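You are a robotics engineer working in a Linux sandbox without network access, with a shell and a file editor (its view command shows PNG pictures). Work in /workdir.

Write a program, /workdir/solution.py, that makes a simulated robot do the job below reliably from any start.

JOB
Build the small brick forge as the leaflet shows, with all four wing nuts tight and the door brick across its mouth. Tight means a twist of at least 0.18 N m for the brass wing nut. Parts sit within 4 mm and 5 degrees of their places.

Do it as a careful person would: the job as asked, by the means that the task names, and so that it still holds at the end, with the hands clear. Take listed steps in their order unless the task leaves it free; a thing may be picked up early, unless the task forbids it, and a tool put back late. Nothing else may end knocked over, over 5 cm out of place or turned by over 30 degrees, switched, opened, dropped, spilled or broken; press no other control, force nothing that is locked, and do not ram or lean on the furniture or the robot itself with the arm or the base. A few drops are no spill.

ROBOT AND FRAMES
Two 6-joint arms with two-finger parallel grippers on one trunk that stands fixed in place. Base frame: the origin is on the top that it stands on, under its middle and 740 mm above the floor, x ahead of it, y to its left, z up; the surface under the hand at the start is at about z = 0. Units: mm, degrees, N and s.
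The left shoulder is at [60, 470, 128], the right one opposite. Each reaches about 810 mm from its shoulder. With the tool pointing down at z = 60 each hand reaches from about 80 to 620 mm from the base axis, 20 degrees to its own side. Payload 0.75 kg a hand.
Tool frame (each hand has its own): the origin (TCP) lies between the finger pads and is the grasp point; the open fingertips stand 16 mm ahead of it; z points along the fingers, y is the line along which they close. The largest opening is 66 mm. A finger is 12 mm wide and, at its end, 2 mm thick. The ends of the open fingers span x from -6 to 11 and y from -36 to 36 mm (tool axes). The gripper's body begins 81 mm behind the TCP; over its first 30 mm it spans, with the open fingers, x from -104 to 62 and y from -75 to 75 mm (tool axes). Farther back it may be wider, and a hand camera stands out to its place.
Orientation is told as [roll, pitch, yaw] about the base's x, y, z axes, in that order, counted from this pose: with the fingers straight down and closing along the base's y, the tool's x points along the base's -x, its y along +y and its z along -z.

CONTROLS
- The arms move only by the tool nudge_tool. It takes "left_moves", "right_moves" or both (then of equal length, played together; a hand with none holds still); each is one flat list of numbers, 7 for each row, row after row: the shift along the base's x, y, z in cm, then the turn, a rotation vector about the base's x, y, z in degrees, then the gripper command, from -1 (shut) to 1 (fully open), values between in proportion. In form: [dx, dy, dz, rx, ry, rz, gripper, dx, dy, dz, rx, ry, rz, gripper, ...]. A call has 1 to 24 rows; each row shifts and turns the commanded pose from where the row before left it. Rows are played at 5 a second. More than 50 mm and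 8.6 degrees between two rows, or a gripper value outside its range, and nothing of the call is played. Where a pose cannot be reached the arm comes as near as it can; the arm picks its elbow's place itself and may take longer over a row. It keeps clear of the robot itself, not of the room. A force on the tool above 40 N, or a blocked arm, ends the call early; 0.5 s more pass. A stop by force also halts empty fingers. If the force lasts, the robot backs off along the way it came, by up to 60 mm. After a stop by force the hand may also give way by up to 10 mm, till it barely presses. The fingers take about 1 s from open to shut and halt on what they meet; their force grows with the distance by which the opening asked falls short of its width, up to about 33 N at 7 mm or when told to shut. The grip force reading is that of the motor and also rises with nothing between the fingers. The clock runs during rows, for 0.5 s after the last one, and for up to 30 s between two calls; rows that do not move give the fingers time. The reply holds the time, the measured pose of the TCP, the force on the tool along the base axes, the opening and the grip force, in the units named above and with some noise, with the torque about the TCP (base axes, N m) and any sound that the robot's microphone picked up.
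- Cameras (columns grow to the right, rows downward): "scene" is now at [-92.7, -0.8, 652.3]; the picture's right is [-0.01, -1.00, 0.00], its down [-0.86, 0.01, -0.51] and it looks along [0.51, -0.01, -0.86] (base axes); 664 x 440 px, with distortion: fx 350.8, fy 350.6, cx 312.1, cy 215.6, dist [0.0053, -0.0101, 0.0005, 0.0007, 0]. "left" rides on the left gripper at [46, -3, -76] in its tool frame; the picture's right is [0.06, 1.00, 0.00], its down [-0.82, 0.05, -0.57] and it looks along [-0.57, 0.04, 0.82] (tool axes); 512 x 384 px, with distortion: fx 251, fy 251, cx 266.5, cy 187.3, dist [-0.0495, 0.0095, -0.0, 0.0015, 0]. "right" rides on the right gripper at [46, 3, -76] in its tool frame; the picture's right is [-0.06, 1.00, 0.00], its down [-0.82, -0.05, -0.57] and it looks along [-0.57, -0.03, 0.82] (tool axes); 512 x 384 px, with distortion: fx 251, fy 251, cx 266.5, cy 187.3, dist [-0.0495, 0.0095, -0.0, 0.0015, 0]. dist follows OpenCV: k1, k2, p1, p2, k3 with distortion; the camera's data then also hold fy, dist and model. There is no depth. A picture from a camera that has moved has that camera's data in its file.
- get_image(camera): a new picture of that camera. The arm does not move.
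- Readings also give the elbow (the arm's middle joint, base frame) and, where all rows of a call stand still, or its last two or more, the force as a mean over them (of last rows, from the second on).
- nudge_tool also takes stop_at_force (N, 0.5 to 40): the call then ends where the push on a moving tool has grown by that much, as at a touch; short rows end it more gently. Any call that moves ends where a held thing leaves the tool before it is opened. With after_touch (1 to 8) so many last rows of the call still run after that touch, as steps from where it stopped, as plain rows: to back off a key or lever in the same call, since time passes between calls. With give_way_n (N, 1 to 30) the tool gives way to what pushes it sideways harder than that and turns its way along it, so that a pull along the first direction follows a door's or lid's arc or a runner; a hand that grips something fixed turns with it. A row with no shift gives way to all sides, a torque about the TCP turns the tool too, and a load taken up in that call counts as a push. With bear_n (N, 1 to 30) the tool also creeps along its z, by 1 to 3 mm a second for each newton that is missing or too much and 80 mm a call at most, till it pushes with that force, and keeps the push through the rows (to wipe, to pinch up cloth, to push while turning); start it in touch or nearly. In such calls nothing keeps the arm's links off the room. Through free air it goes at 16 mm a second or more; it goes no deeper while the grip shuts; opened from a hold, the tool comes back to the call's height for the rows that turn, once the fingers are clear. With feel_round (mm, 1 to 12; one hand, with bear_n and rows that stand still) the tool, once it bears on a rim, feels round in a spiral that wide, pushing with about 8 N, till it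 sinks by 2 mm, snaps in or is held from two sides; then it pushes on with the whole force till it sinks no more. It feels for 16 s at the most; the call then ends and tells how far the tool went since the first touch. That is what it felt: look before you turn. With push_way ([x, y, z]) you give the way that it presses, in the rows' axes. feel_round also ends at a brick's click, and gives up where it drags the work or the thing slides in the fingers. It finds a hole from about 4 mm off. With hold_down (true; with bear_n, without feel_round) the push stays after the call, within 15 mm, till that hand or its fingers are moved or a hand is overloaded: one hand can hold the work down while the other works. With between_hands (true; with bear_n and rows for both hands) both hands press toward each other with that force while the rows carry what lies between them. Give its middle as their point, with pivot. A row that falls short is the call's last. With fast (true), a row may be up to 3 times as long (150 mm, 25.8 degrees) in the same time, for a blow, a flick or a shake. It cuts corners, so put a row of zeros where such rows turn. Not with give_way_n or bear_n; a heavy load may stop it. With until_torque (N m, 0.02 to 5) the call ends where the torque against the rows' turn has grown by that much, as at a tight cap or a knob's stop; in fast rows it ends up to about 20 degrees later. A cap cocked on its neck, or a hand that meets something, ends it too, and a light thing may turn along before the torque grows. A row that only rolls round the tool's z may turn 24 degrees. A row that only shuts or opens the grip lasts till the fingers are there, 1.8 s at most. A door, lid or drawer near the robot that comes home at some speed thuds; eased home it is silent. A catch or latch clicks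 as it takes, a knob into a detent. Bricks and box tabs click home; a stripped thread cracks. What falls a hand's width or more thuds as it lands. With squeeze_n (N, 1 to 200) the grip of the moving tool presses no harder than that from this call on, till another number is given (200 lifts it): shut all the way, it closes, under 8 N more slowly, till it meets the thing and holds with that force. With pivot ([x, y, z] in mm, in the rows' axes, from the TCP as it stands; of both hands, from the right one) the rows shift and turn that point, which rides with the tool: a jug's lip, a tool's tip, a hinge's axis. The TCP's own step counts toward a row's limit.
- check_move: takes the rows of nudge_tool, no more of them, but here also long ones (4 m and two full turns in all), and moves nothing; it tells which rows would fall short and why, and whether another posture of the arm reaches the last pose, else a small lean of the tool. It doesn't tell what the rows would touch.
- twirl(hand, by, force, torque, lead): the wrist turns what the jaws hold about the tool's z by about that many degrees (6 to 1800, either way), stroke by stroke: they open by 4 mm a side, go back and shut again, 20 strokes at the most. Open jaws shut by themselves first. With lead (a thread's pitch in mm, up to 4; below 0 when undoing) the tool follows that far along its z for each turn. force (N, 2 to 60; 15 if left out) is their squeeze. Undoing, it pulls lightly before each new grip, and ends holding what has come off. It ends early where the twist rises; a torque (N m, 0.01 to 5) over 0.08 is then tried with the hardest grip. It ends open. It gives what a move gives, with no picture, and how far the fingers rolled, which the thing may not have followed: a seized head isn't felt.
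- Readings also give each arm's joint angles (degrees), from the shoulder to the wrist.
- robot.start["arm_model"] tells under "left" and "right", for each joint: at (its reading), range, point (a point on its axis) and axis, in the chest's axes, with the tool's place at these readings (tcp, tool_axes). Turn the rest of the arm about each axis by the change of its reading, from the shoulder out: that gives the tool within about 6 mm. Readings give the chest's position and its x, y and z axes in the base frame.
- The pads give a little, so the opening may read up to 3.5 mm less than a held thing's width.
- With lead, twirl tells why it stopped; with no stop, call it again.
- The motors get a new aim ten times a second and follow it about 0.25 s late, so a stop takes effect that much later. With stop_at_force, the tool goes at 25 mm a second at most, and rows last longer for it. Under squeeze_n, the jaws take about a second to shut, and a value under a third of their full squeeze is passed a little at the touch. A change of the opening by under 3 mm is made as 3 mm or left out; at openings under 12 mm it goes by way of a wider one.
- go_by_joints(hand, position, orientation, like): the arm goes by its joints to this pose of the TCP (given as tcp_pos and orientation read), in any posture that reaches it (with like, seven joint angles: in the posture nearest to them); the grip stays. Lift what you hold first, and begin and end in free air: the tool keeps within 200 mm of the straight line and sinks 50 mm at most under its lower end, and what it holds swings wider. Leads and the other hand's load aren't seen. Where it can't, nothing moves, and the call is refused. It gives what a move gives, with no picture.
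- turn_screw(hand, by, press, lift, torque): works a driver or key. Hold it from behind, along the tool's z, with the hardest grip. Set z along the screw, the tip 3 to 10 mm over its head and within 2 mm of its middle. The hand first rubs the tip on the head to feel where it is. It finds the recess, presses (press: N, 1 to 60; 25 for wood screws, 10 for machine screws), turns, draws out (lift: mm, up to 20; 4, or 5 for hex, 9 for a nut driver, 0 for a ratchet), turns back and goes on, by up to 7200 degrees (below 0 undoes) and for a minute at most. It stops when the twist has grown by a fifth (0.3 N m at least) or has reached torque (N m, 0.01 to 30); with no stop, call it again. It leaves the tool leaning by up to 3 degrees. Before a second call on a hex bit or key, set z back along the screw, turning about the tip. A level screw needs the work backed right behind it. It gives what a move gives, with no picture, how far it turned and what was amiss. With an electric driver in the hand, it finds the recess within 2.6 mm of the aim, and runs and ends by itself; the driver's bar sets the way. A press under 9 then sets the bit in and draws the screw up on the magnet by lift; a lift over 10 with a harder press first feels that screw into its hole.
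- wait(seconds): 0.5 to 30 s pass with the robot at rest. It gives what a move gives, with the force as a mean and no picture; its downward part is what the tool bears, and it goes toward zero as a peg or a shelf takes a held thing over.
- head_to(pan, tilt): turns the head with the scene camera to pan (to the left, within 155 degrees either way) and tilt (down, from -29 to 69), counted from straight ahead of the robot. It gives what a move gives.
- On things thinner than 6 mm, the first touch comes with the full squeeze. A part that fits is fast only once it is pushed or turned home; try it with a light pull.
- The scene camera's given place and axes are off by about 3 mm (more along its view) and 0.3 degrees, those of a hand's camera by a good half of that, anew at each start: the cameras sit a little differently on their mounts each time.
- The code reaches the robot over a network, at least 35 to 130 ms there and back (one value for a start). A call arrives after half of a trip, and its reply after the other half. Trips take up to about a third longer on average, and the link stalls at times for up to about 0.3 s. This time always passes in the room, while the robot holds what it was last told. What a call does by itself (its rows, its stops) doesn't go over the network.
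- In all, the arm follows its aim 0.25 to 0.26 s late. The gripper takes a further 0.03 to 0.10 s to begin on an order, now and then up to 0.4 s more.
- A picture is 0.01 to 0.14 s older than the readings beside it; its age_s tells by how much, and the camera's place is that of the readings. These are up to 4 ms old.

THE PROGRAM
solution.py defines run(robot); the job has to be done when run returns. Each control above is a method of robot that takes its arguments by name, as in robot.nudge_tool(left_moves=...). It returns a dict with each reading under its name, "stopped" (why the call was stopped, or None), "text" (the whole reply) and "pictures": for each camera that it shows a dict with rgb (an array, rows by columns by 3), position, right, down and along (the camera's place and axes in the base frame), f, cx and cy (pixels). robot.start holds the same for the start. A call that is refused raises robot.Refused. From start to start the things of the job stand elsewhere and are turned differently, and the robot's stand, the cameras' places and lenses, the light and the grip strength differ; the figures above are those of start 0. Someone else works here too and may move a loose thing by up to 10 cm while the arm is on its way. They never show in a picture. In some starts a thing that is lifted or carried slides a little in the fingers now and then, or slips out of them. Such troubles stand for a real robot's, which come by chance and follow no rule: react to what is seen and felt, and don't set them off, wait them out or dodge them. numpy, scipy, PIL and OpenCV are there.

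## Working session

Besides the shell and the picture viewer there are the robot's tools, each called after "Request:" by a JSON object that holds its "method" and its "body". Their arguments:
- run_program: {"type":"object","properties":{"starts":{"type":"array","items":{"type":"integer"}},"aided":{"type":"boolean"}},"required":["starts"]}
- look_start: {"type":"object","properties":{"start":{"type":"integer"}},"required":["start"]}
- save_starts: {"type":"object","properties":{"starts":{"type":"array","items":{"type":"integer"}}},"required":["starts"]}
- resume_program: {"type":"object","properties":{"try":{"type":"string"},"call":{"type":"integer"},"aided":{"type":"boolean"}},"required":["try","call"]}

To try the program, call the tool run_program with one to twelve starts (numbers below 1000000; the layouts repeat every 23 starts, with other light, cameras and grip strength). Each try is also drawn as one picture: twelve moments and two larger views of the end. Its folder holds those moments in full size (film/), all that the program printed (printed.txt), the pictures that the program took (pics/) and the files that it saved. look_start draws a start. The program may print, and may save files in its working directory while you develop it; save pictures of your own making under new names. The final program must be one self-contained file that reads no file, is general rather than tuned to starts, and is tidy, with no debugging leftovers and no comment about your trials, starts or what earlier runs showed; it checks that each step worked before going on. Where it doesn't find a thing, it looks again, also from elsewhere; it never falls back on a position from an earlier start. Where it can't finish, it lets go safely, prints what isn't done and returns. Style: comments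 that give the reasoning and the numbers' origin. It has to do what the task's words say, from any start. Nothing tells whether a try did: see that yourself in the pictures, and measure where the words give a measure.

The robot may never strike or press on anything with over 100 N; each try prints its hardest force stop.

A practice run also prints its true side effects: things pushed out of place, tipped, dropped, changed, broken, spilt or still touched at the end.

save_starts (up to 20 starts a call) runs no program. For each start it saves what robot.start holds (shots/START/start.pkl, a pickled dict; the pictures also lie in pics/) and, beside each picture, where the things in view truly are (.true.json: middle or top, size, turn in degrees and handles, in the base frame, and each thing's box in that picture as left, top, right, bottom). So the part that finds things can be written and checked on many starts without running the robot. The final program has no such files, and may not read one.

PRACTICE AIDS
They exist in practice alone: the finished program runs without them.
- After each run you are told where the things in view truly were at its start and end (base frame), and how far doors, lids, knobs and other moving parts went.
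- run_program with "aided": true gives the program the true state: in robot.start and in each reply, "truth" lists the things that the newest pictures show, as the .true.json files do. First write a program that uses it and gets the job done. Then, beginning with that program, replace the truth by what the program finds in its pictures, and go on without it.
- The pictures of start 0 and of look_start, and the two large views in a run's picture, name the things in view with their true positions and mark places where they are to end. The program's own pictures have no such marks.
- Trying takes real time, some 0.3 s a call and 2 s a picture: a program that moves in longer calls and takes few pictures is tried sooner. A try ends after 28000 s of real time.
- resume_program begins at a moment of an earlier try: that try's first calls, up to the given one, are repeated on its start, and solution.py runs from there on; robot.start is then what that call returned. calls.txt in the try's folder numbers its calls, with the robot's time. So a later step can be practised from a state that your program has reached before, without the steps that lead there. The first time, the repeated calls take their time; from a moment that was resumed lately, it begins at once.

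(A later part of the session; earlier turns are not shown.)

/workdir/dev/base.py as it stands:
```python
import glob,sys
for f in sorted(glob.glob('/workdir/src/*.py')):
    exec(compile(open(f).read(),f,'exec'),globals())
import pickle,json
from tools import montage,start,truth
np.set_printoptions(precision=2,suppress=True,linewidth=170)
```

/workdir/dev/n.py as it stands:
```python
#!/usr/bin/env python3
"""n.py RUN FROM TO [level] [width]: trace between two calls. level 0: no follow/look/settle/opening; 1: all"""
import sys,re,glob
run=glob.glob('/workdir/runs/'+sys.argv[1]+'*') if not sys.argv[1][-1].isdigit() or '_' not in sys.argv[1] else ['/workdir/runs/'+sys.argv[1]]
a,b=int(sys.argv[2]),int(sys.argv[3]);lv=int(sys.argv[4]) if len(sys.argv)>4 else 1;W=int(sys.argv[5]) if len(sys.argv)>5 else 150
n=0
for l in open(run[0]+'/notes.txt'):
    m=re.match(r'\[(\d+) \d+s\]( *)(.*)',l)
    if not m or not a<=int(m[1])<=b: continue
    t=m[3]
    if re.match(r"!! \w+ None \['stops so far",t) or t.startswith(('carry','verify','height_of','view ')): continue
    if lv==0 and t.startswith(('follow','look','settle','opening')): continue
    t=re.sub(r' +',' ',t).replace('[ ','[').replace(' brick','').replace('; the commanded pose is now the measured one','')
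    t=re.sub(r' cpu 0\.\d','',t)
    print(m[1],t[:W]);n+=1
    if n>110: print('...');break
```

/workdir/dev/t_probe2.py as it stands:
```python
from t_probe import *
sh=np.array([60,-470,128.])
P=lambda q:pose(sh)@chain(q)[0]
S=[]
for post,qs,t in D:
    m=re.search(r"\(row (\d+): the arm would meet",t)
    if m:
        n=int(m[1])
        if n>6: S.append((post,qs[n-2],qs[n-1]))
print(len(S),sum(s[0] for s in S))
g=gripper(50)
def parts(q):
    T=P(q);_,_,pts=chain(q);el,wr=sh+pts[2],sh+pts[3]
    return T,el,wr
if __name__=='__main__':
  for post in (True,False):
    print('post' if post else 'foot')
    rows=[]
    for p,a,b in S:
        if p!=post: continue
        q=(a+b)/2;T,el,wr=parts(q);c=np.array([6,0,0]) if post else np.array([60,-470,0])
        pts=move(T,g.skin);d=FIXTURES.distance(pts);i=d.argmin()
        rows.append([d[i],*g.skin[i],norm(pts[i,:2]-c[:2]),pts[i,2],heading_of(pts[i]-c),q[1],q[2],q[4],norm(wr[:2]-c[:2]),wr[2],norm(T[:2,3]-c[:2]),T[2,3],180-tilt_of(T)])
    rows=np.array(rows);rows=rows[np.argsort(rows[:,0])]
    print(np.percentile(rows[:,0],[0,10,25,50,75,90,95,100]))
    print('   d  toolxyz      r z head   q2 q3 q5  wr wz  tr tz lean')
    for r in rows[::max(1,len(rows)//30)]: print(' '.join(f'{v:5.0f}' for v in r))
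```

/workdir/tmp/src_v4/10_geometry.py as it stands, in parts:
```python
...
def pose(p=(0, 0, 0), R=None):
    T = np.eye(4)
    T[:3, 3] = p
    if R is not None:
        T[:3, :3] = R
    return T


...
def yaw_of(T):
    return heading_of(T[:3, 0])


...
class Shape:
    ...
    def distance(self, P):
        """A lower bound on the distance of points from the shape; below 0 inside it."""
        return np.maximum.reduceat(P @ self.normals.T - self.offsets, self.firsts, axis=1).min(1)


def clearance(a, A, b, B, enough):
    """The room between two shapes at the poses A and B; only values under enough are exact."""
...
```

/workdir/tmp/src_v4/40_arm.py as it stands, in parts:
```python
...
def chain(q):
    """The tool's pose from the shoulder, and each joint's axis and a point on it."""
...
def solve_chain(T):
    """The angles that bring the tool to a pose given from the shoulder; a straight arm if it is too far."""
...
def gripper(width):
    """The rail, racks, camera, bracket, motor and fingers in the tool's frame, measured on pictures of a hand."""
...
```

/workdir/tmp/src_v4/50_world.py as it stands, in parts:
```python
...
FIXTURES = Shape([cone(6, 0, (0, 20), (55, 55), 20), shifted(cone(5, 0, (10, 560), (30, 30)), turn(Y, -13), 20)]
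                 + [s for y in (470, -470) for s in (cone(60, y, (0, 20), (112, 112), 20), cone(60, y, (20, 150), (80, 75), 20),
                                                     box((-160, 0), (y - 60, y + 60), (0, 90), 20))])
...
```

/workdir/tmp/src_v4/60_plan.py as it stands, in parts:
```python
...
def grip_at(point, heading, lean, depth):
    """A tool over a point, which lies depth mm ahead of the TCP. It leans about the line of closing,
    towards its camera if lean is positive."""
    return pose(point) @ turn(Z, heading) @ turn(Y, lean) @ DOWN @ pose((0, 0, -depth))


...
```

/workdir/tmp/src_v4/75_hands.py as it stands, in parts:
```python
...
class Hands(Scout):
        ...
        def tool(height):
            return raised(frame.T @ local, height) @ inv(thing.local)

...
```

```bash
cd /workdir; python3 dev/n.py 030_start39 438 462 1 330; echo; python3 dev/n.py 030_start40 1012 1042 1 330
```

```text
438 follow 1 30 lag [-0.1 0.1 -0.6] at [219.7 -309.7 65.4] q3 149 F [-0.3, 0.5, -7.1] w 31.7
438 INJECT drop wing nut@[215.9 -293.5 58.6]/14
439 opening (41.7,) 41.9 0.1
440 opening (24.5,) 24.8 0.1
440 TROUBLE injected drop
440 recover
443 look scene base:0.91 roof b:0.86 roof b:0.99 strap:0.97 burner:0.97 strap:0.98 door b:0.92 burner:0.95 wall b:0.78 wall b:0.89 wall b:0.83 wall b:0.94
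443 rescue 10
443 inspect wing nut@[216.6 -294. 0. ]/14
444 follow 1 42 lag [0.2 -0.3 -0.6] at [210.1 -317.8 72.8] q3 148 F [2.3, -0.3, -4.5] w 66.0
444 blends_in None
445 look right corr [-0.3 -0.4 -0.2] 0.1 base:0.93 wing n:0.78 wall b:0.63 wall b:0.83 roof b:0.75 wall b:0.93 wall b:0.90
445 found [('wing nut@[223.1 -325.8 8.3]/-6', 0.96)]
446 look scene base:0.91 roof b:0.87 roof b:0.99 strap:0.99 strap:1.00 burner:0.97 door b:0.96 burner:0.95 wall b:0.84 wall b:0.93 wall b:0.83 wall b:1.00
446 rescue 10
446 free_up wing nut@[223.1 -325.8 8.3]/-6
446 route [8.758051469913859,Stop(right <[221.1 -344. 16.6] y84 t142> o53 d0),Goal(<[74.1 -204.8 3.2] y120 t20> False),Stop(right <[66.3 -209.3 21.1] y-150 t126> o42 d0)] cpu 3.3
446 pick wing nut@[223.1 -325.8 8.3]/-6 Stop(right <[221.1 -344. 16.6] y84 t142> o53 d0)
447 follow 1 42 lag [0.6 0.5 1.7] at [220.5 -344.4 64.9] q3 157 F [-0.1, -0.1, 2.1] w 53.1
447 blends_in None
448 look right corr [0.4 0.4 0.3] 0.1 wing n:0.86 wing n:0.89(0.7,0.3)
449 !! nudge_tool None ["right hand out of reach, approached as far as the arm can: row 4 (row 4: the arm would meet the robot's body; short by 6.0 mm and 0.0 degrees)"]
449 TROUBLE the right arm was stopped: out of reach
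449 recover
452 look scene base:0.91 roof b:0.86 roof b:0.99 burner:0.99 strap:0.96 strap:1.00 door b:0.96 burner:0.95 wall b:0.76 wall b:0.85 wall b:0.78 wall b:1.00
452 rescue 10
452 free_up wing nut@[222.5 -326.2 8.3]/-7
452 route [9.127719545294775,Stop(right <[221.9 -344.3 16.6] y95 t142> o53 d0),Goal(<[100.4 -204.2 3.2] y122 t20> False),Stop(right <[92.1 -207.7 21. ] y-133 t125> o42 d0)] cpu 3.5
452 pick wing nut@[222.5 -326.2 8.3]/-7 Stop(right <[221.9 -344.3 16.6] y95 t142> o53 d0)
453 follow 1 42 lag [2.9 0.4 3.1] at [219. -344.7 63.5] q3 153 F [-5.4, 1.4, 0.3] w 53.1
453 blends_in None
454 look right corr [0.1 0.1 0.1] 0.0 wing n:0.88 wing n:0.90
455 !! nudge_tool None ["right hand out of reach, approached as far as the arm can: row 4 (row 4: the arm would meet the robot's body; short by 7.0 mm and 0.0 degrees)"]
455 TROUBLE the right arm was stopped: out of reach
455 recover
458 look scene base:0.92 roof b:0.86 roof b:0.99 burner:0.97 strap:0.96 strap:1.00 door b:0.94 burner:0.95 wall b:0.81 wall b:0.89 wall b:0.74 wall b:1.00
458 rescue 10
458 free_up wing nut@[222.5 -326.3 8.3]/-7
458 route [11.376985743163342,Stop(right <[220.4 -344.4 16.6] y83 t142> o53 d0),Goal(<[120.5 -58.4 3.2] y136 t20> False),Stop(right <[114.2 -64.8 21.1] y-134 t126> o42 d0)] cpu 3.1
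458 pick wing nut@[222.5 -326.3 8.3]/-7 Stop(right <[220.4 -344.4 16.6] y83 t142> o53 d0)
459 follow 1 42 lag [2.8 0.2 2.3] at [217.6 -344.6 64.3] q3 158 F [6.5, -0.4, -0.9] w 53.1
459 blends_in None
460 look right corr [-0.2 -0.2 0. ] 0.0 wing n:0.84 wing n:0.92
461 !! nudge_tool None ["right hand out of reach, approached as far as the arm can: row 4 (row 4: the arm would meet the robot's body; short by 8.0 mm and 0.0 degrees)"]
461 TROUBLE the right arm was stopped: out of reach
461 recover

1012 follow 1 30 lag [-0.8 -0.1 1.6] at [462.1 128.3 112.3] q3 57 F [-5.5, 2.9, -6.9] w 19.2
1012 INJECT drop door@[458.4 126.7 37.6]/-42
1013 opening (29.2,) 29.1 0.1
1014 opening (0.0,) 0.0 23.2
1014 TROUBLE injected drop
1014 recover
1016 opening (30,) 30.1 0.0
1018 look scene base:0.95 roof b:0.90 strap:0.92 burner:1.00 burner:0.94 roof b:0.95 wall b:0.48 strap:1.00 wall b:0.64 wall b:0.67
1018 rescue 16
1018 inspect door@[459.4 125.7 0. ]/-42
1019 follow 1 42 lag [0.1 2.1 2.3] at [448.2 150.4 147.5] q3 63 F [13.2, -10.5, 2.8] w 66.0
1019 blends_in None
1020 look left corr [-0.2 -0.2 0. ] 0.1 base:0.79 roof b:0.82 short :0.62 wall b:0.71 wall b:0.75 short :1.00
1020 found [('door@[459.2 126.7 -0. ]/138', 0.88)]
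1021 look scene base:0.95 roof b:0.92 strap:0.88 door b:0.97 burner:1.00 burner:0.92 roof b:0.95 wall b:0.71 strap:1.00 wall b:0.93 wall b:0.83
1021 rescue 16
1021 free_up door@[459.2 126.7 -0. ]/138
1021 route [1.1,Stop(left <[461.8 128.4 75.4] y-147 t160> o39 d0),Goal(<[236.5 -59.5 37.9] y-90 t0> True),Stop(left <[233.4 -58.6 113.3] y-15 t160> o26 d0)] cpu 1.3
1021 pick door@[459.2 126.7 -0. ]/138 Stop(left <[461.8 128.4 75.4] y-147 t160> o39 d0)
1022 follow 1 42 lag [0. 0.4 -0.8] at [461.7 127.9 126.2] q3 46 F [-13.6, 8.4, -2.2] w 39.1
1022 blends_in None
1023 look left corr [-0.1 -0.1 -0.2] 0.0 base:0.85 door b:0.96
1024 follow 3 14 lag [1. 0.2 2.5] at [460.4 128.1 95. ] q3 52 F [4.3, -2.3, 3.5] w 39.1
1024 blends_in None
1025 look left corr [0. 0. 0.1] 0.0 door b:0.93
1026 follow 1 14 lag [0.7 -0.1 -0.1] at [460.5 128.4 105.5] q3 50 F [1.0, -1.2, -4.4] w 39.1
1026 settle [0.7 -0.1 -0.1 -0.1 -0.2 0.1] -> [0.66 -0.06 -0.09 -0.11 -0.19 0.06] 0 calls
1027 follow 3 10 contact lag [-0.1 0.2 -3.6] at [461.3 128.1 81. ] q3 54 F [2.7, -1.3, 3.7] w 39.1
1028 settle [-0.2 0.2 -5.6 0.1 0.3 0.1] -> [0.04 0.19 -1.49 0.09 0.3 0.16] 1 calls
1029 opening (0,) 19.2 31.1
1030 follow 3 14 lag [-0.2 -1.1 5.5] at [460.9 129.3 100.3] q3 51 F [2.8, -0.6, -9.3] w 19.2
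1030 blends_in door@[458.3 128.1 23.3]/138
1031 look left corr [-0. 0. 0.] 0.0 door b*:0.84(1.4,0.7)
1031 blends_in door@[457.8 128.4 24.6]/138
1031 place Goal(<[236.5 -59.5 37.9] y-90 t0> True) Stop(left <[233.4 -58.6 113.3] y-15 t160> o26 d0)
1032 !! nudge_tool None ['left hand out of reach, approached as far as the arm can: row 23 (row 23: the arm is stretched; short by 10.0 mm and 4.0 degrees)']
1032 TROUBLE the left arm was stopped: out of reach
1032 recover
1034 route [3.3695261291962364,Stop(left <[357.4 10.6 417.8] y59 t140> o0 d0),Goal(<[134.5 112.6 0. ] y53 t0> False),Stop(left <[135.9 110.7 75.7] y127 t161> o26 d0)] cpu 3.2
1034 place Goal(<[134.5 112.6 0. ] y53 t0> False) Stop(left <[135.9 110.7 75.7] y127 t161> o26 d0)
1035 !! nudge_tool stopped in row 24 (left hand): the arm was blocked ['stops so far: 1', 'stopped in row 24 (left hand): the arm was blocked']
1035 TROUBLE the left arm was stopped: stopped in row 24 (left hand): the arm was blocked
1035 recover
1037 route [2.0,Stop(left <[149.5 -39.1 186.7] y130 t165> o0 d0),Goal(<[236.5 -59.5 37.9] y-90 t0> True),Stop(left <[234.1 -58.8 113.6] y-15 t161> o26 d0)] cpu 1.6
1037 place Goal(<[236.5 -59.5 37.9] y-90 t0> True) Stop(left <[234.1 -58.8 113.6] y-15 t161> o26 d0)
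1038 !! nudge_tool None ['left hand out of reach, approached as far as the arm can: row 2 (row 2: joint 3, 5 at its end (1 is at the shoulder); short by 8.0 mm and 2.0 degrees)', 'stops so far: 1']
1038 TROUBLE the left arm was stopped: out of reach
1038 recover
1040 route [4.0,Stop(left <[148.4 -39.7 201.5] y130 t166> o0 d0),Goal(<[236.5 -59.5 37.9] y-90 t0> True),Stop(left <[234.1 -58.8 113.6] y-15 t161> o26 d0)] cpu 1.0
1040 place Goal(<[236.5 -59.5 37.9] y-90 t0> True) Stop(left <[234.1 -58.8 113.6] y-15 t161> o26 d0)
1041 !! nudge_tool None ['left hand out of reach, approached as far as the arm can: row 3 (row 3: joint 3 at its end (1 is at the shoulder); short by 7.0 mm and 3.0 degrees)', 'stops so far: 1']
1041 TROUBLE the left arm was stopped: out of reach
1041 recover
```

```bash
cd /workdir; ls runs/030_start40; sed -n 1032,1042p runs/030_start40/calls.txt | cut -c1-400; python3 dev/n.py 030_start39 462 590 0 200 | grep -E "route|!!|shove" | cut -c1-210| head -40; python3 dev/n.py 030_start43 378 382 1 250;  python3 dev/n.py 030_start15 795 825 0 250
```

```text
calls.txt
film
film.png
moves.pkl
notes.txt
ov
pics
pics.pkl
printed.txt
solution.py
1032 1795.9 s nudge_tool
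1033 1797.0 s wait
1034 1798.2 s wait
1035 1807.5 s nudge_tool
1036 1808.6 s wait
1037 1809.7 s wait
1038 1812.9 s nudge_tool
1039 1814.0 s wait
1040 1815.1 s wait
1041 1817.5 s nudge_tool
1042 1818.7 s wait
465 route [11.21720926669097,Stop(right <[222. -344.3 16.6] y95 t142> o53 d0),Goal(<[88.4 -166.8 3.2] y127 t20> False),Stop(right <[80.4 -171. 21. ] y-127 t125> o42 d0)] cpu 3.4
468 !! nudge_tool None ["right hand out of reach, approached as far as the arm can: row 4 (row 4: the arm would meet the robot's body; short by 7.0 mm and 0.0 degrees)"]
471 route [14.323395996948081,Stop(right <[221.8 -344.3 16.6] y95 t142> o53 d0),Goal(<[501. -259.1 3.2] y165 t20> False),Stop(right <[497.2 -267.3 21. ] y-90 t125> o42 d0)] cpu 3.9
474 !! nudge_tool None ["right hand out of reach, approached as far as the arm can: row 4 (row 4: the arm would meet the robot's body; short by 9.0 mm and 0.0 degrees)"]
477 route [15.589372390682135,Stop(right <[220.4 -344.4 16.6] y83 t142> o53 d0),Goal(<[349.7 162.2 3.2] y120 t20> False),Stop(right <[341.9 157.7 21.1] y-150 t126> o42 d0)] cpu 3.3
480 !! nudge_tool None ["right hand out of reach, approached as far as the arm can: row 4 (row 4: the arm would meet the robot's body; short by 8.0 mm and 0.0 degrees)"]
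484 route [14.786763389030465,Stop(right <[220.4 -345.5 16. ] y-97 t136> o40 d0),Goal(<[349. -383.5 3.2] y51 t20> False),Stop(right <[342.5 -378.3 22.2] y-39 t132> o42 d3)] cpu 3.8
485 !! nudge_tool None ["right hand out of reach, approached as far as the arm can: row 4 (row 4: the arm would meet the robot's body; short by 0.0 mm and 5.0 degrees)"]
488 route [15.807869890905986,Stop(right <[220.6 -344.5 16.6] y83 t142> o53 d0),Goal(<[89.3 75. 3.2] y-148 t20> False),Stop(right <[94.1 67.5 21.1] y-58 t126> o42 d0)] cpu 4.0
491 !! nudge_tool None ["right hand out of reach, approached as far as the arm can: row 4 (row 4: the arm would meet the robot's body; short by 8.0 mm and 0.0 degrees)"]
494 route [19.33775510855492,Stop(right <[220.4 -344.5 16.6] y83 t142> o40 d0),Goal(<[358.3 -303.2 3.2] y-104 t20> False),Stop(right <[367. -305.4 21.1] y-14 t126> o42 d0)] cpu 3.4
497 !! nudge_tool None ["right hand out of reach, approached as far as the arm can: row 4 (row 4: the arm would meet the robot's body; short by 8.0 mm and 0.0 degrees)"]
501 route [19.108714501333516,Stop(right <[222. -344.5 16.6] y95 t142> o53 d0),Goal(<[122.6 -133.6 3.2] y84 t20> False),Stop(right <[113.9 -131.2 21. ] y-171 t125> o42 d0)] cpu 3.2
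504 !! nudge_tool None ["right hand out of reach, approached as far as the arm can: row 4 (row 4: the arm would meet the robot's body; short by 8.0 mm and 0.0 degrees)"]
507 route [20.37738850766167,Stop(right <[222. -345.6 16. ] y-85 t136> o40 d0),Goal(<[111.7 -202.5 3.2] y-125 t20> False),Stop(right <[117.6 -208.6 22. ] y158 t131> o42 d9)] cpu 3.3
511 !! nudge_tool None ["right hand out of reach, approached as far as the arm can: row 3 (row 3: the arm would meet the robot's body; short by 12.0 mm and 0.0 degrees)"]
514 route [19.769278417056338,Stop(right <[221.7 -343.5 16.6] y95 t142> o53 d0),Goal(<[71.8 -75.8 3.2] y-126 t20> False),Stop(right <[78.2 -82.2 21. ] y-20 t125> o42 d0)] cpu 3.4
518 !! nudge_tool None ["right hand out of reach, approached as far as the arm can: row 4 (row 4: the arm would meet the robot's body; short by 6.0 mm and 0.0 degrees)"]
521 route [21.928466140597106,Stop(right <[220.2 -344.4 16.6] y83 t142> o40 d0),Goal(<[484.7 -289. 3.2] y104 t20> False),Stop(right <[476.1 -291.2 21.1] y-166 t126> o42 d0)] cpu 3.0
524 !! nudge_tool None ["right hand out of reach, approached as far as the arm can: row 4 (row 4: the arm would meet the robot's body; short by 8.0 mm and 0.0 degrees)"]
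528 route [22.298949108450696,Stop(right <[221.9 -345.4 16. ] y-85 t136> o40 d0),Goal(<[102.9 -174. 3.2] y80 t20> False),Stop(right <[95. -170.9 22. ] y2 t131> o42 d9)] cpu 3.7
532 !! nudge_tool None ["right hand out of reach, approached as far as the arm can: row 3 (row 3: the arm would meet the robot's body; short by 5.0 mm and 0.0 degrees)"]
535 route [16.587922092891795,Stop(right <[220. -344.6 16. ] y-97 t136> o40 d0),Goal(<[177.8 -315.9 3.2] y-106 t20> False),Stop(right <[185.8 -318.2 22.2] y164 t132> o42 d3)] cpu 4.0
538 !! nudge_tool None ["right hand out of reach, approached as far as the arm can: row 3 (row 3: the arm would meet the robot's body; short by 5.0 mm and 0.0 degrees)"]
542 route [23.1497911792762,Stop(right <[221.9 -343.4 16.6] y95 t142> o53 d0),Goal(<[122.9 -223.7 3.2] y141 t20> False),Stop(right <[116.1 -229.6 21. ] y-114 t125> o42 d0)] cpu 4.1
545 !! nudge_tool None ["right hand out of reach, approached as far as the arm can: row 4 (row 4: the arm would meet the robot's body; short by 7.0 mm and 0.0 degrees)"]
548 route [23.233800059389548,Stop(right <[220.3 -344.2 16.6] y83 t142> o40 d0),Goal(<[123.4 47.3 3.2] y-168 t20> False),Stop(right <[125.3 38.6 21.1] y-78 t126> o42 d0)] cpu 3.3
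551 !! nudge_tool None ["right hand out of reach, approached as far as the arm can: row 4 (row 4: the arm would meet the robot's body; short by 7.0 mm and 0.0 degrees)"]
378 follow 1 42 lag [0. -0.2 -0.6] at [242.9 -297.1 67.3] q3 157 F [6.0, 1.6, -0.6] w 52.8
378 blends_in None
379 look right corr [0.4 0.1 0.2] 0.2 wing n:0.94 base:0.69 burner:0.89 wing n:0.84(0.5,0.2)
380 !! nudge_tool None ["right hand out of reach, approached as far as the arm can: row 2 (row 2: the arm would meet the robot's body; short by 11.0 mm and 0.0 degrees)"]
380 TROUBLE the right arm was stopped: out of reach
380 recover
796 rescue 13
796 inspect wing nut@[65.6 -341.7 0. ]/0
797 blends_in None
798 found [('wing nut@[58.2 -346.9 8.3]/87', 0.74)]
799 rescue 13
799 free_up wing nut@[58.2 -346.9 8.3]/87
799 route None
799 TROUBLE no way to bring the wing nut to its place
799 recover
802 rescue 13
802 free_up wing nut@[58.2 -346.9 8.3]/87
802 shove wing nut@[58.2 -346.9 8.3]/87 [right,<[37.2 -335.3 17.3] y-47 t137>,[27.23 -3.65 0. ],<[79.2 -349.9 8.3] y80 t112>]
803 !! nudge_tool None ["right hand out of reach, approached as far as the arm can: row 11 (row 11: the arm would meet the robot's body; short by 4.0 mm and 5.0 degrees)"]
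803 TROUBLE the right arm was stopped: out of reach
803 recover
807 rescue 13
807 free_up wing nut@[58.2 -346.9 8.3]/87
807 shove wing nut@[58.2 -346.9 8.3]/87 [right,<[43.6 -341.6 18.6] y-79 t157>,[34.36 8.97 0. ],<[84.7 -340.1 8.3] y43 t112>]
808 blends_in None
816 rescue 13
816 inspect wing nut@[84.7 -340.1 8.3]/43
817 blends_in None
818 found [('wing nut@[84.2 -342. 8.3]/95', 0.82)]
819 rescue 13
819 free_up wing nut@[84.2 -342. 8.3]/95
819 shove wing nut@[84.2 -342. 8.3]/95 [right,<[71.9 -334.9 17.7] y-75 t141>,[43.75 14.99 0. ],<[122. -330.1 8.3] y64 t112>]
820 blends_in None
821 TROUBLE the wing nut is not where it was
821 recover
```

View /workdir/runs/030_start40/film.png

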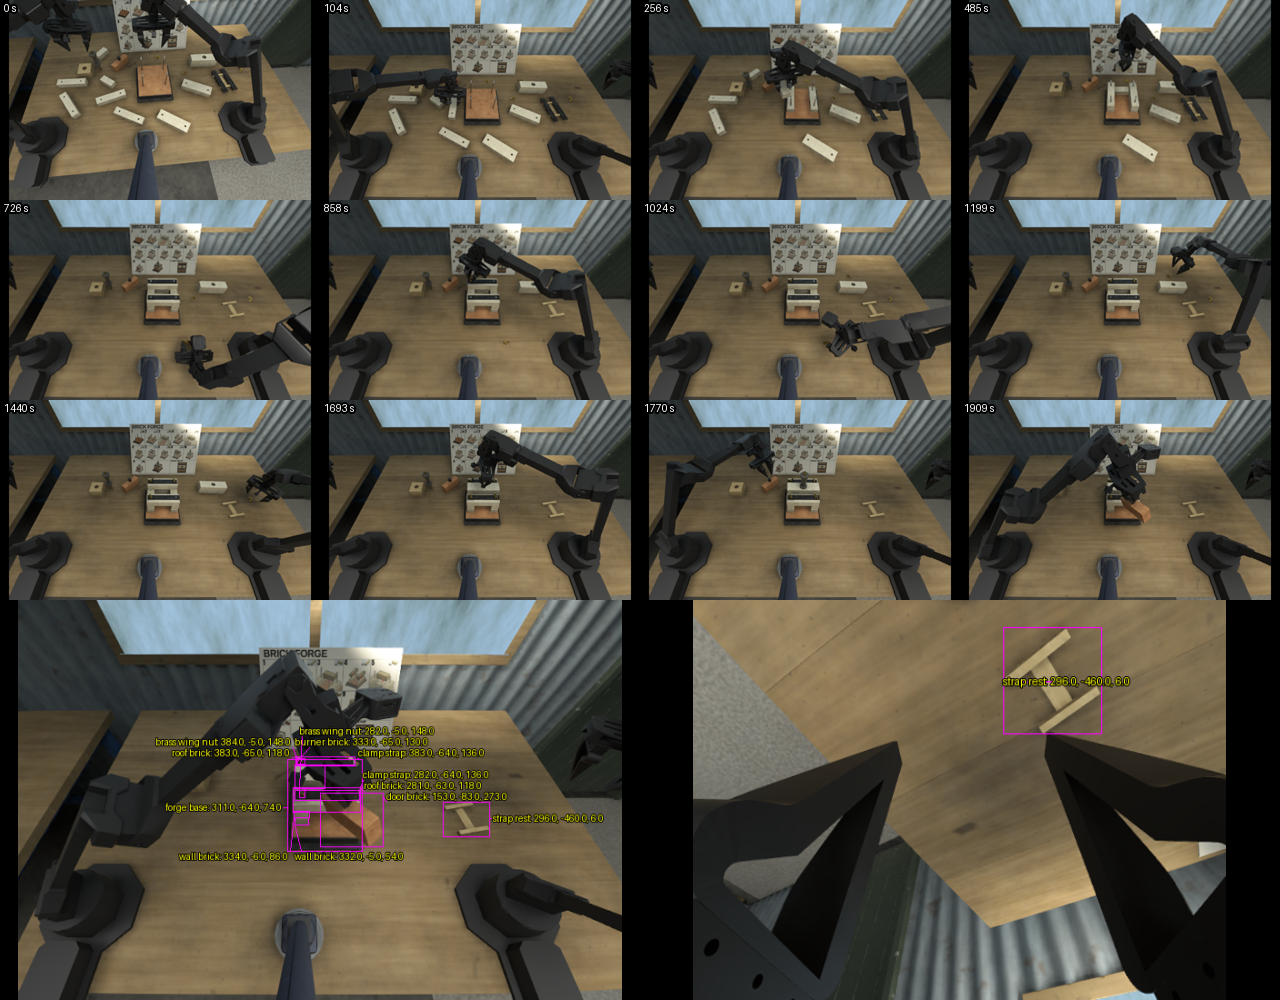

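```bash
cd /workdir/dev; cat > t_sc.py <<'P'
from t_probe2 import *
def rooms(T):
    q=solve_chain(pose(-sh)@T);tool,_,pts=chain(q);balls=sh+np.vstack([np.linspace(pts[2],pts[3],8)[1:],pts[3]+45*tool[:3,2]])
    return q.round(),round(clearance(gripper(53),T,FIXTURES,np.eye(4),80)),(FIXTURES.distance(balls)-45).round(),(sh+pts[3]).round(),round(norm(pts[3]))
for p,yaw,lean in (((221,-344,50),84,38),((221,-344,16),84,38)):
    for s in (1,-1):
        T=grip_at(p,yaw+(180 if s<0 else 0),s*-lean,0);print(yaw_of(T),T[:3,2].round(2),rooms(T))
print()
rows=[]
for post,a,b in S:
    if not post:
        r=rooms(P(b));rows.append((r[1],r[2].min(),r[4],*r[0],*r[3]))
rows=np.array(rows)
for r in rows[np.argsort(-rows[:,0])][:12]: print(r)
P
python3 t_sc.py; cd ..; python3 dev/n.py 030_start43 372 379 0 250; cat dev/x5.py; cat dev/t_probe.py
```

```text
552 161
84.0 [ 0.06  0.61 -0.79] (array([  1., -21., 159.,  52.,  51.,  60.]), 7, array([202., 171., 139., 107.,  76.,  44.,  29.,  36.]), array([ 208., -466.,  207.]), 168)
-96.0 [ 0.06  0.61 -0.79] (array([   1.,  -21.,  159.,   52.,   51., -120.]), 10, array([202., 171., 139., 107.,  76.,  44.,  29.,  36.]), array([ 208., -466.,  207.]), 168)
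84.0 [ 0.06  0.61 -0.79] (array([  1., -11., 162.,  62.,  44.,  45.]), 6, array([202., 164., 127.,  90.,  53.,  16.,  28.,  35.]), array([ 208., -466.,  173.]), 155)
-96.0 [ 0.06  0.61 -0.79] (array([   1.,  -11.,  162.,   62.,   44., -135.]), 8, array([202., 164., 127.,  90.,  53.,  16.,  28.,  35.]), array([ 208., -466.,  173.]), 155)

[  27.   79.  273.   91.   10.  138.  -23.   89.  166.   56. -199.  161.]
[  25.   46.  186.  104.  -19.  155.   -0.   44.    0.   20. -310.  215.]
[  24.   45.  198.   27.  -10.  153.   38.   47. -126.  226. -383.  193.]
[  24.   31.  171.   50.  -22.  158.    1.   34.   -5.  157. -356.  212.]
[  24.   32.  171.   38.  -22.  158.   -2.   34.    8.  177. -377.  212.]
[  23.   82.  252.   35.  -10.  142.   12.   76.   18.  248. -340.  234.]
[  23.   89.  256.   51.   -7.  141.   -1.   81.   -2.  209. -284.  224.]
[  23.  106.  303.  122.   12.  131.  -11.   93.   -8.  -99. -215.  168.]
[  23.   40.  197.   53.  -13.  153.  -38.   48.  122.  169. -324.  202.]
[  22.   43.  194.  -33.  -15.  154.   26.   43. -107.  208. -568.  205.]
[  22.   51.  202.   93.  -16.  152.    0.   43.  -98.   51. -287.  215.]
[  21.   51.  195.   42.  -17.  154.   -0.   44.  -84.  189. -352.  215.]
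374 rescue 10
374 inspect wing nut@[148.6 -180.9 3.2]/85
375 blends_in None
376 found [('wing nut@[144.6 -183.5 0. ]/-92', 0.93)]
377 rescue 10
377 free_up wing nut@[252.1 -281.7 8.4]/-35
377 route [15.659922639002293,Stop(right <[242.9 -297.3 16.7] y67 t142> o53 d0),Goal(<[344.9 141. 3.2] y127 t20> False),Stop(right <[336.8 136.9 21. ] y-128 t125> o42 d0)] cpu 2.3
377 pick wing nut@[252.1 -281.7 8.4]/-35 Stop(right <[242.9 -297.3 16.7] y67 t142> o53 d0)
378 blends_in None
def experiment(job):
    """probe the self-collision zone"""
    w=job.world;arm=w.arms[1];raw=job.robot.robot;seed=int(os.getcwd().split('start')[-1]);rng=np.random.default_rng(seed)
    job.park(w.arms[0])
    arm.set_aim(aim_for(arm.reach(grip_at((330,-300,200),200,0,0))))
    P=lambda q:pose(arm.shoulder)@chain(q)[0]
    out=[];t0=time.time()
    while len(out)<420 and time.time()-t0<330:
        post=rng.random()<0.35
        if post: a=rng.uniform(-120,60)*DEG;d=np.array([math.cos(a),math.sin(a),0]);p=np.array([6,0,0])+d*rng.uniform(50,110)
        else: a=rng.uniform(-20,115)*DEG;d=np.array([math.cos(a),math.sin(a),0]);p=np.array([60,-470,0])+d*rng.uniform(90,170)
        p[2]=rng.choice([15,25,60,120,200],p=[.35,.25,.2,.1,.1])
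        T=grip_at(p,rng.uniform(0,360),rng.choice([0,0,rng.uniform(-30,30),rng.uniform(-60,60)]),0)
        Ts=[pose(d*s)@T for s in np.linspace(7*18,0,19)]
        qs=[solve_chain(pose(-arm.shoulder)@T) for T in Ts]
        ok=[(q>LOW).all() and (q<HIGH+[0,0,8,0,0,0]).all() and gap(P(q),T)[0]<1 for q,T in zip(qs,Ts)]
        n=ok.index(False) if False in ok else 19
        if n<8: continue
        qs=list(np.linspace(arm.aim,qs[0],6)[1:])+qs[1:n]
        poses=[P(q) for q in [arm.aim]+qs]
        rows=[float(v) for a,b in zip(poses,poses[1:]) for v in (*(twist_between(a,b)/[10,10,10,DEG,DEG,DEG]),0.5)]
        try: r=raw.check_move(right_moves=rows)
        except raw.Refused as e: r={'text':'REFUSED '+str(e)}
        out.append((post,qs,r['text']))
    pickle.dump(out,open('probe.pkl','wb'));print(len(out),time.time()-t0)
from base import *
import re,collections
D=[x for n in (1,4) for x in pickle.load(open(f'../runs/029_start{n}/probe.pkl','rb'))]
if __name__=='__main__':
    c=collections.Counter(re.sub(r'[\d.]+','N',t)[:230] for _,_,t in D)
    for k,v in c.most_common(8): print(v,repr(k))
    print(repr([t for _,_,t in D if 'body' in t][3][:900]))
```

```bash
cd /workdir; python3 dev/n.py 030_start43 455 530 1 200 | grep -v blends_in
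```

```text
455 roll -129 -> 89.8 tips [51.6 60.3 149.6] [52.4 58.3 145.8] lean 5.5 q3 49 tw 0.04 w 17.6 17.2
459 roll -129 -> 89.9 tips [50.7 60.5 149.6] [52.6 58.8 148.1] lean 5.9 q3 49 tw 0.01 w 17.2 16.8
463 roll -129 -> 90.1 tips [49.8 60.5 147.3] [53.4 57.8 146.6] lean 5.9 q3 49 tw 0.07 w 17.2 17.2
467 roll -129 -> 89.6 tips [49.4 60.2 144.3] [50.2 59.5 143.7] lean 5.7 q3 50 tw 0.01 w 17.2 18.0
471 roll -129 -> 89.7 tips [49.7 62. 151.1] [53.1 57.6 148.2] lean 6.2 q3 50 tw 0.03 w 17.2 17.2
473 follow 1 14 lag [0.6 0.1 -0.5] at [387.6 -33.8 188.2] q3 43 F [-11.0, -13.1, -5.9] w 42.4
474 look right corr [0.1 0. -0.1] 0.0 roof b:0.10 roof b:0.02 base:1.00 strap:0.92 wall b:0.97 wall b:0.75 wall b:1.00 strap:1.00 wing n:0.84(0.6,1.3)
474 height 2.26 wing nut@[389. -32.9 141.2]/5 [([313.0, -90.0, 74.0], -90.0)]
474 run_down right wing nut@[389. -32.9 141.2]/5 [[-0.59 -0.81 0.06]
477 roll -131 -> 89.9 tips [52.4 59.5 141.5] [52.5 58.3 141.9] lean 5.8 q3 50 tw -0.04 w 17.2 17.6
481 roll -129 -> 89.8 tips [52.4 59.1 148.1] [52.5 58. 143.4] lean 5.9 q3 50 tw 0.01 w 17.6 16.8
485 roll -129 -> 89.2 tips [51.5 60.4 147.8] [52.1 58.2 145.6] lean 6.1 q3 50 tw 0.04 w 16.8 17.6
487 follow 1 14 lag [0.3 0.5 0.4] at [387.9 -34.4 187.4] q3 43 F [-10.3, -13.1, -5.7] w 41.6
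488 look right corr [0.1 -0.1 -0. ] 0.0 roof b:0.31 base:0.96 roof b:0.02 strap:0.88 wall b:0.85 wall b:0.86 wall b:1.00 strap:1.00 wing n:0.87(0.7,0.4)
488 height 1.03 wing nut@[389.1 -32.9 139.9]/-176 [([313.0, -90.0, 74.0], -90.0)]
488 tighten right wing nut@[389.1 -32.9 139.9]/-176 [[-0.59 -0.81 0.06]
490 follow 1 10 contact lag [0.4 -0.1 2.1] at [387.9 -33.7 157.6] q3 50 F [13.7, 14.8, 3.6] w 24.4
493 settle [0.5 -0.1 2.2 0.1 -0.2 -0.1] -> [-0.38 -0.68 -4.57 -0.16 0.13 -0.21] 3 calls
495 roll -130 -> 69.6 tips [54.1 57.8 148.8] [72. 48.4 152.9] lean 7.5 q3 49 tw 0.02 w 9.2 5.6
498 follow 2 42 lag [-0.4 -1.1 1.8] at [388.8 -32.8 185.9] q3 42 F [14.3, 17.0, 5.1] w 41.6
499 look right corr [-0. 0.8 0.1] 0.1 base:0.26 roof b:0.26 strap:0.34 roof b:0.52 strap:0.58 wall b:0.32 wall b:0.43 wall b:0.38 short :0.80 short :0.09 wall b:0.28 wing n:0.38
500 look right corr [0.1 0.2 -0. ] 0.0 base:0.33 roof b:0.15 strap:0.25 roof b:0.51 strap:0.63 wall b:0.32 short :0.79 wall b:0.30 short :0.09 wall b:0.52 wall b:0.42 wing n:0.35
501 look right corr [0. 0. 0.] 0.0 base:0.32 roof b:0.16 strap:0.28 roof b:0.53 strap:0.63 wall b:0.30 wall b:0.56 short :0.79 wall b:0.30 short :0.09 wall b:0.47 wing n:0.36
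501 TROUBLE the wing nut is not on its rod
501 recover
504 look scene base:0.72 burner:0.85 roof b:0.94 strap:0.93 roof b:0.82 strap:0.91 burner:0.84 door b:0.97 wall b:0.56 wall b:0.50 wall b:0.33 short :0.62 short :0.85
504 rescue 10
504 inspect wing nut@[126.7 -254. 3.2]/-103
505 follow 1 42 lag [-0.5 0.7 -1.9] at [110. -271.6 77.9] q3 150 F [1.1, 6.1, 1.2] w 65.6
506 look right corr [-0.8 -0.1 0. ] 0.2 base:0.42 wall b:0.62 wall b:0.97 wall b:0.91 roof b:0.65 wall b:0.93 roof b:0.52
506 found [('wing nut@[125.9 -255.4 0. ]/83', 0.91)]
507 look scene base:0.72 burner:0.90 roof b:0.94 roof b:0.76 strap:0.93 strap:0.93 burner:0.87 door b:0.97 wall b:0.47 wall b:0.64 wall b:0.42 short :0.69 short :0.77
507 rescue 10
507 free_up wing nut@[125.9 -255.4 0. ]/83
507 route [1.0,Stop(right <[124.3 -255.2 23.9] y173 t172> o53 d0),Goal(<[389.2 -32.9 138.9] y135 t0> True),Stop(right <[388.1 -34.1 162.8] y-135 t172> o42 d0)]
507 pick wing nut@[125.9 -255.4 0. ]/83 Stop(right <[124.3 -255.2 23.9] y173 t172> o53 d0)
508 follow 1 42 lag [0.8 0.8 -0.6] at [123.4 -256. 74.5] q3 141 F [-2.1, -5.3, -1.7] w 52.8
509 look right corr [0.3 -0.6 -0.1] 0.1 burner:0.88 base:0.14 wing n:0.98(0.8,0.4)
510 follow 3 14 lag [0.4 0.1 -0.4] at [123.3 -255.9 46.3] q3 143 F [-0.2, 0.3, 3.3] w 52.8
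511 look right corr [0. -0.1 -0.1] 0.0 burner:0.78 base:0.47 wing n:0.97
512 follow 2 14 lag [0. 0.1 0.4] at [124. -255.7 33.5] q3 145 F [-0.3, 1.8, 3.1] w 52.8
512 settle [0. 0.1 0.4 0.2 -0.3 -0.3] -> [0.01 0.09 0.43 0.17 -0.3 -0.32] 0 calls
513 follow 1 10 contact lag [-0.7 0.5 0.6] at [124.7 -256.1 25.3] q3 145 F [-0.3, -0.3, 4.1] w 52.8
514 settle [-0.6 0.5 -1.4 0.3 -0.2 -0.4] -> [-0.5 0.04 0.08 0.37 -0.22 -0.17] 1 calls
515 opening (0,) 32.0 31.9
516 follow 3 14 lag [-0.8 0.2 -0.3] at [125.1 -255.8 53.8] q3 142 F [0.9, 0.9, -6.5] w 32.0
517 look right corr [0. -0.1 0. ] 0.0 burner:0.85 wing n*:0.98(0.3,1.3)
517 place Goal(<[389.2 -32.9 138.9] y135 t0> True) Stop(right <[388.1 -34.1 162.8] y-135 t172> o42 d0)
519 follow 4 30 lag [-0.8 0.5 4. ] at [388.9 -34.6 179.5] q3 50 F [12.6, 15.4, 4.6] w 32.0
520 look right corr [0.1 0.1 0.4] 0.0 strap:0.13 roof b:0.04 door b:0.97 wall b:0.12 wing n*:0.97(0.4,0.7)
520 TROUBLE the forge is not where it was
520 recover
522 survey
524 look scene base:0.66 burner:0.80 roof b:0.90 roof b:0.88 strap:0.91 strap:0.79 wall b:0.54 door b:0.88 burner:0.90 wall b:0.59 wall b:0.28 wall b:0.21 short :0.53 short :0.83
526 look scene base:0.51 roof b:0.94 roof b:0.65 burner:0.85(0.5,0.0) strap:0.77 strap:0.62 door b:0.91 burner:0.74 wall b:0.35 wall b:0.29 wall b:0.67 short :0.87 wall b:0.57 short :0.93
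528 look scene base:0.80 burner:0.88 roof b:0.99 strap:0.95 roof b:0.77 strap:0.94 door b:0.89 burner:0.84 wall b:0.79 wall b:0.50 wall b:0.68 short :0.46 short :0.69
528 route [0.0,Stop(right <[388.8 -34.5 180.4] y-134 t172> o0 d0),Goal(<[389.2 -32.9 138.9] y150 t0> True),Stop(right <[388.4 -33.9 162.2] y-120 t171> o42 d0)]
528 place Goal(<[389.2 -32.9 138.9] y150 t0> True) Stop(right <[388.4 -33.9 162.2] y-120 t171> o42 d0)
529 follow 1 30 lag [-0.4 1.5 -2.6] at [388.8 -35.3 185.9] q3 49 F [6.5, 7.3, 0.2] w 32.0
530 look right corr [0.1 -0.1 -0.2] 0.0 burner:0.77 door b:0.86 strap:0.15 roof b:0.04 wall b:0.00 roof b:0.11 wing n*:0.96
530 TROUBLE the forge is not where it was
530 recover
```

```bash
cd /workdir; for r in runs/028_* runs/030_*; do grep -A6 "  tighten" $r/notes.txt | grep -E "settle|roll" | sed -E 's/^\[[0-9]+ [0-9]+s\] *//; s/ +/ /g' | awk '/^settle/{s=$0; getline; print s " | " $0}' ; done | python3 -c "
import sys,re
for l in sys.stdin:
    n=[float(x) for x in re.findall(r'-?\d+\.?\d*(?:e-?\d+)?',l.replace('q3',''))]
    if len(n)>=25: print('z0 %.1f z1 %.1f c%d | z %.1f dxy %.1f lean %.0f q3 %d tw %.2f w %.1f %.1f %s'%(n[2],n[8],n[12],n[17],((n[18]-n[15])**2+(n[19]-n[16])**2)**.5,n[21],n[22],n[23],n[24],n[25],'STOP' if 'STOP' in l else ''))
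" | sort -k8 -n | awk 'NR<=6 || NR%4==0 || NR>52' | head -50;  python3 dev/n.py 030_start2 715 845 0 160 | grep -E "height|tighten|run_down|TROUB" | cut -c1-60
```

```text
z0 1.7 z1 -0.3 c1 | z -0.2 dxy 2.5 lean -1 q3 0 tw 0.23 w 0.1 3.0 
z0 0.1 z1 0.2 c1 | z 0.0 dxy 0.8 lean 1 q3 0 tw 0.00 w 0.3 0.0 
z0 3.6 z1 0.7 c3 | z -0.0 dxy 3.5 lean 2 q3 0 tw -0.17 w -0.1 3.0 
z0 0.1 z1 -0.1 c1 | z 0.1 dxy 0.5 lean 0 q3 0 tw 0.12 w -0.1 0.0 
z0 1.2 z1 1.1 c0 | z 141.5 dxy 1.4 lean 0 q3 49 tw -0.12 w 13.0 13.0 STOP
z0 0.1 z1 0.1 c0 | z 141.7 dxy 1.1 lean 0 q3 64 tw -0.08 w 12.9 12.9 STOP
z0 1.0 z1 1.0 c0 | z 142.0 dxy 0.5 lean 0 q3 68 tw -0.17 w 13.0 12.7 STOP
z0 0.6 z1 0.6 c0 | z 142.2 dxy 0.3 lean 0 q3 84 tw -0.05 w 13.0 12.7 STOP
z0 0.6 z1 0.6 c0 | z 142.3 dxy 0.8 lean 0 q3 103 tw -0.08 w 13.0 12.7 STOP
z0 0.4 z1 0.4 c0 | z 142.6 dxy 0.5 lean 0 q3 92 tw -0.08 w 12.9 12.5 STOP
z0 0.3 z1 0.3 c0 | z 142.7 dxy 1.3 lean 0 q3 75 tw 0.03 w 12.9 12.9 
z0 -0.2 z1 -0.2 c0 | z 143.2 dxy 1.1 lean 0 q3 75 tw -0.08 w 13.4 12.6 STOP
z0 -0.3 z1 -0.3 c0 | z 143.4 dxy 0.1 lean 0 q3 63 tw 0.02 w 12.5 12.2 STOP
z0 1.7 z1 -0.7 c3 | z 143.7 dxy 1.4 lean 1 q3 53 tw -0.04 w 12.7 12.4 STOP
z0 1.8 z1 0.6 c3 | z 144.6 dxy 1.8 lean 0 q3 51 tw 0.02 w 12.2 12.2 STOP
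z0 1.5 z1 -0.3 c1 | z 145.9 dxy 2.2 lean 10 q3 47 tw 0.02 w 11.8 11.5 STOP
z0 0.5 z1 0.5 c0 | z 146.9 dxy 4.8 lean 22 q3 47 tw -0.01 w 10.9 8.7 STOP
z0 0.7 z1 0.7 c0 | z 147.1 dxy 4.9 lean 22 q3 47 tw -0.03 w 10.7 8.2 STOP
z0 0.0 z1 0.0 c0 | z 147.3 dxy 5.6 lean 23 q3 47 tw 0.01 w 10.8 6.8 STOP
z0 0.2 z1 0.2 c0 | z 147.4 dxy 3.7 lean 23 q3 47 tw -0.07 w 10.7 7.5 STOP
z0 0.2 z1 0.2 c0 | z 147.4 dxy 5.6 lean 23 q3 47 tw -0.02 w 10.8 8.5 STOP
z0 0.9 z1 -0.1 c1 | z 147.4 dxy 4.2 lean 23 q3 47 tw 0.01 w 10.5 8.6 STOP
z0 1.0 z1 1.0 c0 | z 147.5 dxy 3.7 lean 22 q3 49 tw 0.02 w 13.7 7.5 STOP
z0 -0.3 z1 -0.3 c0 | z 147.6 dxy 4.7 lean 22 q3 48 tw 0.00 w 10.7 6.6 STOP
z0 0.2 z1 0.2 c0 | z 147.6 dxy 4.7 lean 22 q3 48 tw 0.04 w 10.7 6.6 STOP
z0 0.3 z1 0.2 c0 | z 147.6 dxy 4.5 lean 22 q3 47 tw 0.01 w 10.5 6.4 STOP
z0 0.3 z1 0.2 c0 | z 147.6 dxy 6.2 lean 24 q3 48 tw 0.01 w 10.5 7.5 STOP
z0 2.2 z1 -4.6 c3 | z 148.8 dxy 20.2 lean 8 q3 49 tw 0.02 w 9.2 5.6 
719 height 4.98 wing nut@[446.6 6.7 144.1]/-153 [([409.0, 53
719 run_down left wing nut@[446.6 6.7 144.1]/-153 [[-0.55 0.
749 height 1.22 wing nut@[446.7 6.8 140.3]/72 [([409.0, 53.0
749 run_down left wing nut@[446.7 6.8 140.3]/72 [[-0.55 0.8 
755 height 1.11 wing nut@[446.8 6.8 140.2]/-103 [([409.0, 53
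755 tighten left wing nut@[446.8 6.8 140.2]/-103 [[-0.55 0.8
765 height 0.88 wing nut@[446.7 6.2 140. ]/168 [([409.0, 53.
765 tighten left wing nut@[446.7 6.2 140. ]/168 [[-0.55 0.8 
772 height 1.17 wing nut@[446.7 6.2 140.2]/152 [([409.0, 53.
772 tighten left wing nut@[446.7 6.2 140.2]/152 [[-0.55 0.8 
780 height 1.52 wing nut@[446.7 6.4 140.6]/133 [([409.0, 53.
780 run_down left wing nut@[446.7 6.4 140.6]/133 [[-0.55 0.8
786 height 0.87 wing nut@[446.8 6.6 140. ]/112 [([409.0, 53.
786 tighten left wing nut@[446.8 6.6 140. ]/112 [[-0.55 0.8 
797 height 0.85 wing nut@[446.7 6.5 139.9]/111 [([409.0, 53.
797 tighten left wing nut@[446.7 6.5 139.9]/111 [[-0.55 0.8 
804 height 0.95 wing nut@[446.8 6.7 140. ]/112 [([409.0, 53.
804 tighten left wing nut@[446.8 6.7 140. ]/112 [[-0.55 0.8 
814 height 0.89 wing nut@[446.8 6.8 140. ]/110 [([409.0, 53.
814 tighten left wing nut@[446.8 6.8 140. ]/110 [[-0.55 0.8 
825 height 0.66 wing nut@[446.8 6.7 139.8]/112 [([409.0, 53.
825 tighten left wing nut@[446.8 6.7 139.8]/112 [[-0.55 0.8 
836 height 0.44 wing nut@[446.7 6.7 139.5]/113 [([409.0, 53.
836 tighten left wing nut@[446.7 6.7 139.5]/113 [[-0.55 0.8 
842 TROUBLE the wing nut does not get tight
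```

```bash
cd /workdir; python3 dev/n.py 030_start2 786 875 1 170 | grep -E "roll|height|TROUB|tighten|!!" | cut -c1-140; for r in runs/028_* runs/030_*; do grep -E "roll" $r/notes.txt | grep -oE "lean [0-9]+" | awk '{print $2}' | sort -n | tail -1; done | tr '\n' ' '
```

```text
786 height 0.87 wing nut@[446.8 6.6 140. ]/112 [([409.0, 53.0, 74.0], 101.0), ([449.0, 1.0, 148.0], 112.0)]
786 tighten left wing nut@[446.8 6.6 140. ]/112 [[-0.55 0.8 0.24]
793 !! nudge_tool stopped in row 3 (left hand): the held thing left the tool ['stopped in row 3 (left hand): the held thing left the tool']
793 roll 16 -> 39.3 STOP tips [-51.6 60.1 146.9] [-48.3 61.6 150.1] lean 21.9 q3 48 tw -0.03 w 11.4 6.9
797 height 0.85 wing nut@[446.7 6.5 139.9]/111 [([409.0, 53.0, 74.0], 101.0), ([449.0, 1.0, 148.0], 112.0)]
797 tighten left wing nut@[446.7 6.5 139.9]/111 [[-0.55 0.8 0.24]
801 !! nudge_tool stopped in row 4 (left hand): the held thing left the tool ['stopped in row 4 (left hand): the held thing left the tool']
804 height 0.95 wing nut@[446.8 6.7 140. ]/112 [([409.0, 53.0, 74.0], 101.0), ([449.0, 1.0, 148.0], 112.0)]
804 tighten left wing nut@[446.8 6.7 140. ]/112 [[-0.55 0.8 0.24]
811 !! nudge_tool stopped in row 4 (left hand): the held thing left the tool ['stopped in row 4 (left hand): the held thing left the tool']
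811 roll 16 -> 44.3 STOP tips [-51.6 61.2 148.2] [-47.6 62.4 150.7] lean 22.4 q3 49 tw -0.01 w 11.3 6.9
814 height 0.89 wing nut@[446.8 6.8 140. ]/110 [([409.0, 53.0, 74.0], 101.0), ([449.0, 1.0, 148.0], 112.0)]
814 tighten left wing nut@[446.8 6.8 140. ]/110 [[-0.55 0.8 0.24]
821 !! nudge_tool stopped in row 5 (left hand): the held thing left the tool ['stopped in row 5 (left hand): the held thing left the tool']
821 roll 18 -> 54.9 STOP tips [-51.6 60.1 146. ] [-43.1 64. 149.2] lean 22.1 q3 49 tw 0.05 w 11.8 12.9
825 height 0.66 wing nut@[446.8 6.7 139.8]/112 [([409.0, 53.0, 74.0], 101.0), ([449.0, 1.0, 148.0], 112.0)]
825 tighten left wing nut@[446.8 6.7 139.8]/112 [[-0.55 0.8 0.24]
832 !! nudge_tool stopped in row 3 (left hand): the held thing left the tool ['stopped in row 3 (left hand): the held thing left the tool']
832 roll 17 -> 41.3 STOP tips [-51.6 58.7 145.2] [-48.6 60. 149.1] lean 21.4 q3 48 tw 0.0 w 11.6 9.0
836 height 0.44 wing nut@[446.7 6.7 139.5]/113 [([409.0, 53.0, 74.0], 101.0), ([449.0, 1.0, 148.0], 112.0)]
836 tighten left wing nut@[446.7 6.7 139.5]/113 [[-0.55 0.8 0.24]
841 !! nudge_tool stopped in row 3 (left hand): the held thing left the tool ['stopped in row 3 (left hand): the held thing left the tool']
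841 roll 15 -> 28.5 STOP tips [-51.5 59.3 146.7] [-49.5 61. 150. ] lean 22.0 q3 48 tw 0.0 w 11.2 6.8
842 TROUBLE the wing nut does not get tight
848 height 0.1 wing nut@[446.8 6.4 139.2]/113 [([409.0, 53.0, 74.0], 101.0), ([449.0, 1.0, 148.0], 112.0)]
848 tighten right wing nut@[446.8 6.4 139.2]/113 [[-0.57 -0.79 0.24]
855 height 0.28 wing nut@[446.8 6.2 139.4]/113 [([409.0, 53.0, 74.0], 101.0), ([449.0, 1.0, 148.0], 112.0)]
855 tighten right wing nut@[446.8 6.2 139.4]/113 [[-0.57 -0.79 0.24]
859 !! nudge_tool stopped in row 3 (right hand): the held thing left the tool ['stopped in row 3 (right hand): the held thing left the tool'
859 roll -63 -> -39.7 STOP tips [-50.1 60.1 147.4] [-49.4 56. 151.3] lean 22.5 q3 47 tw 0.0 w 10.7 8.1
862 height 0.39 wing nut@[446.7 6.2 139.5]/111 [([409.0, 53.0, 74.0], 101.0), ([449.0, 1.0, 148.0], 112.0)]
862 tighten right wing nut@[446.7 6.2 139.5]/111 [[-0.57 -0.79 0.24]
866 !! nudge_tool stopped in row 3 (right hand): the held thing left the tool ['stopped in row 3 (right hand): the held thing left the tool'
866 roll -61 -> -35.2 STOP tips [-50.4 59.8 146.9] [-48.1 55.6 150.5] lean 22.3 q3 47 tw -0.01 w 10.9 8.7
869 height 0.83 wing nut@[446.6 6.1 139.9]/111 [([409.0, 53.0, 74.0], 101.0), ([449.0, 1.0, 148.0], 112.0)]
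869 tighten right wing nut@[446.6 6.1 139.9]/111 [[-0.57 -0.79 0.24]
874 !! nudge_tool stopped in row 3 (right hand): the held thing left the tool ['stopped in row 3 (right hand): the held thing left the tool'
874 roll -60 -> -38.3 STOP tips [-50.1 59.2 147.4] [-50.2 55. 150.1] lean 22.8 q3 47 tw 0.01 w 10.5 8.6
8 0 0 0 4 12 4 23 10 7 6 
```

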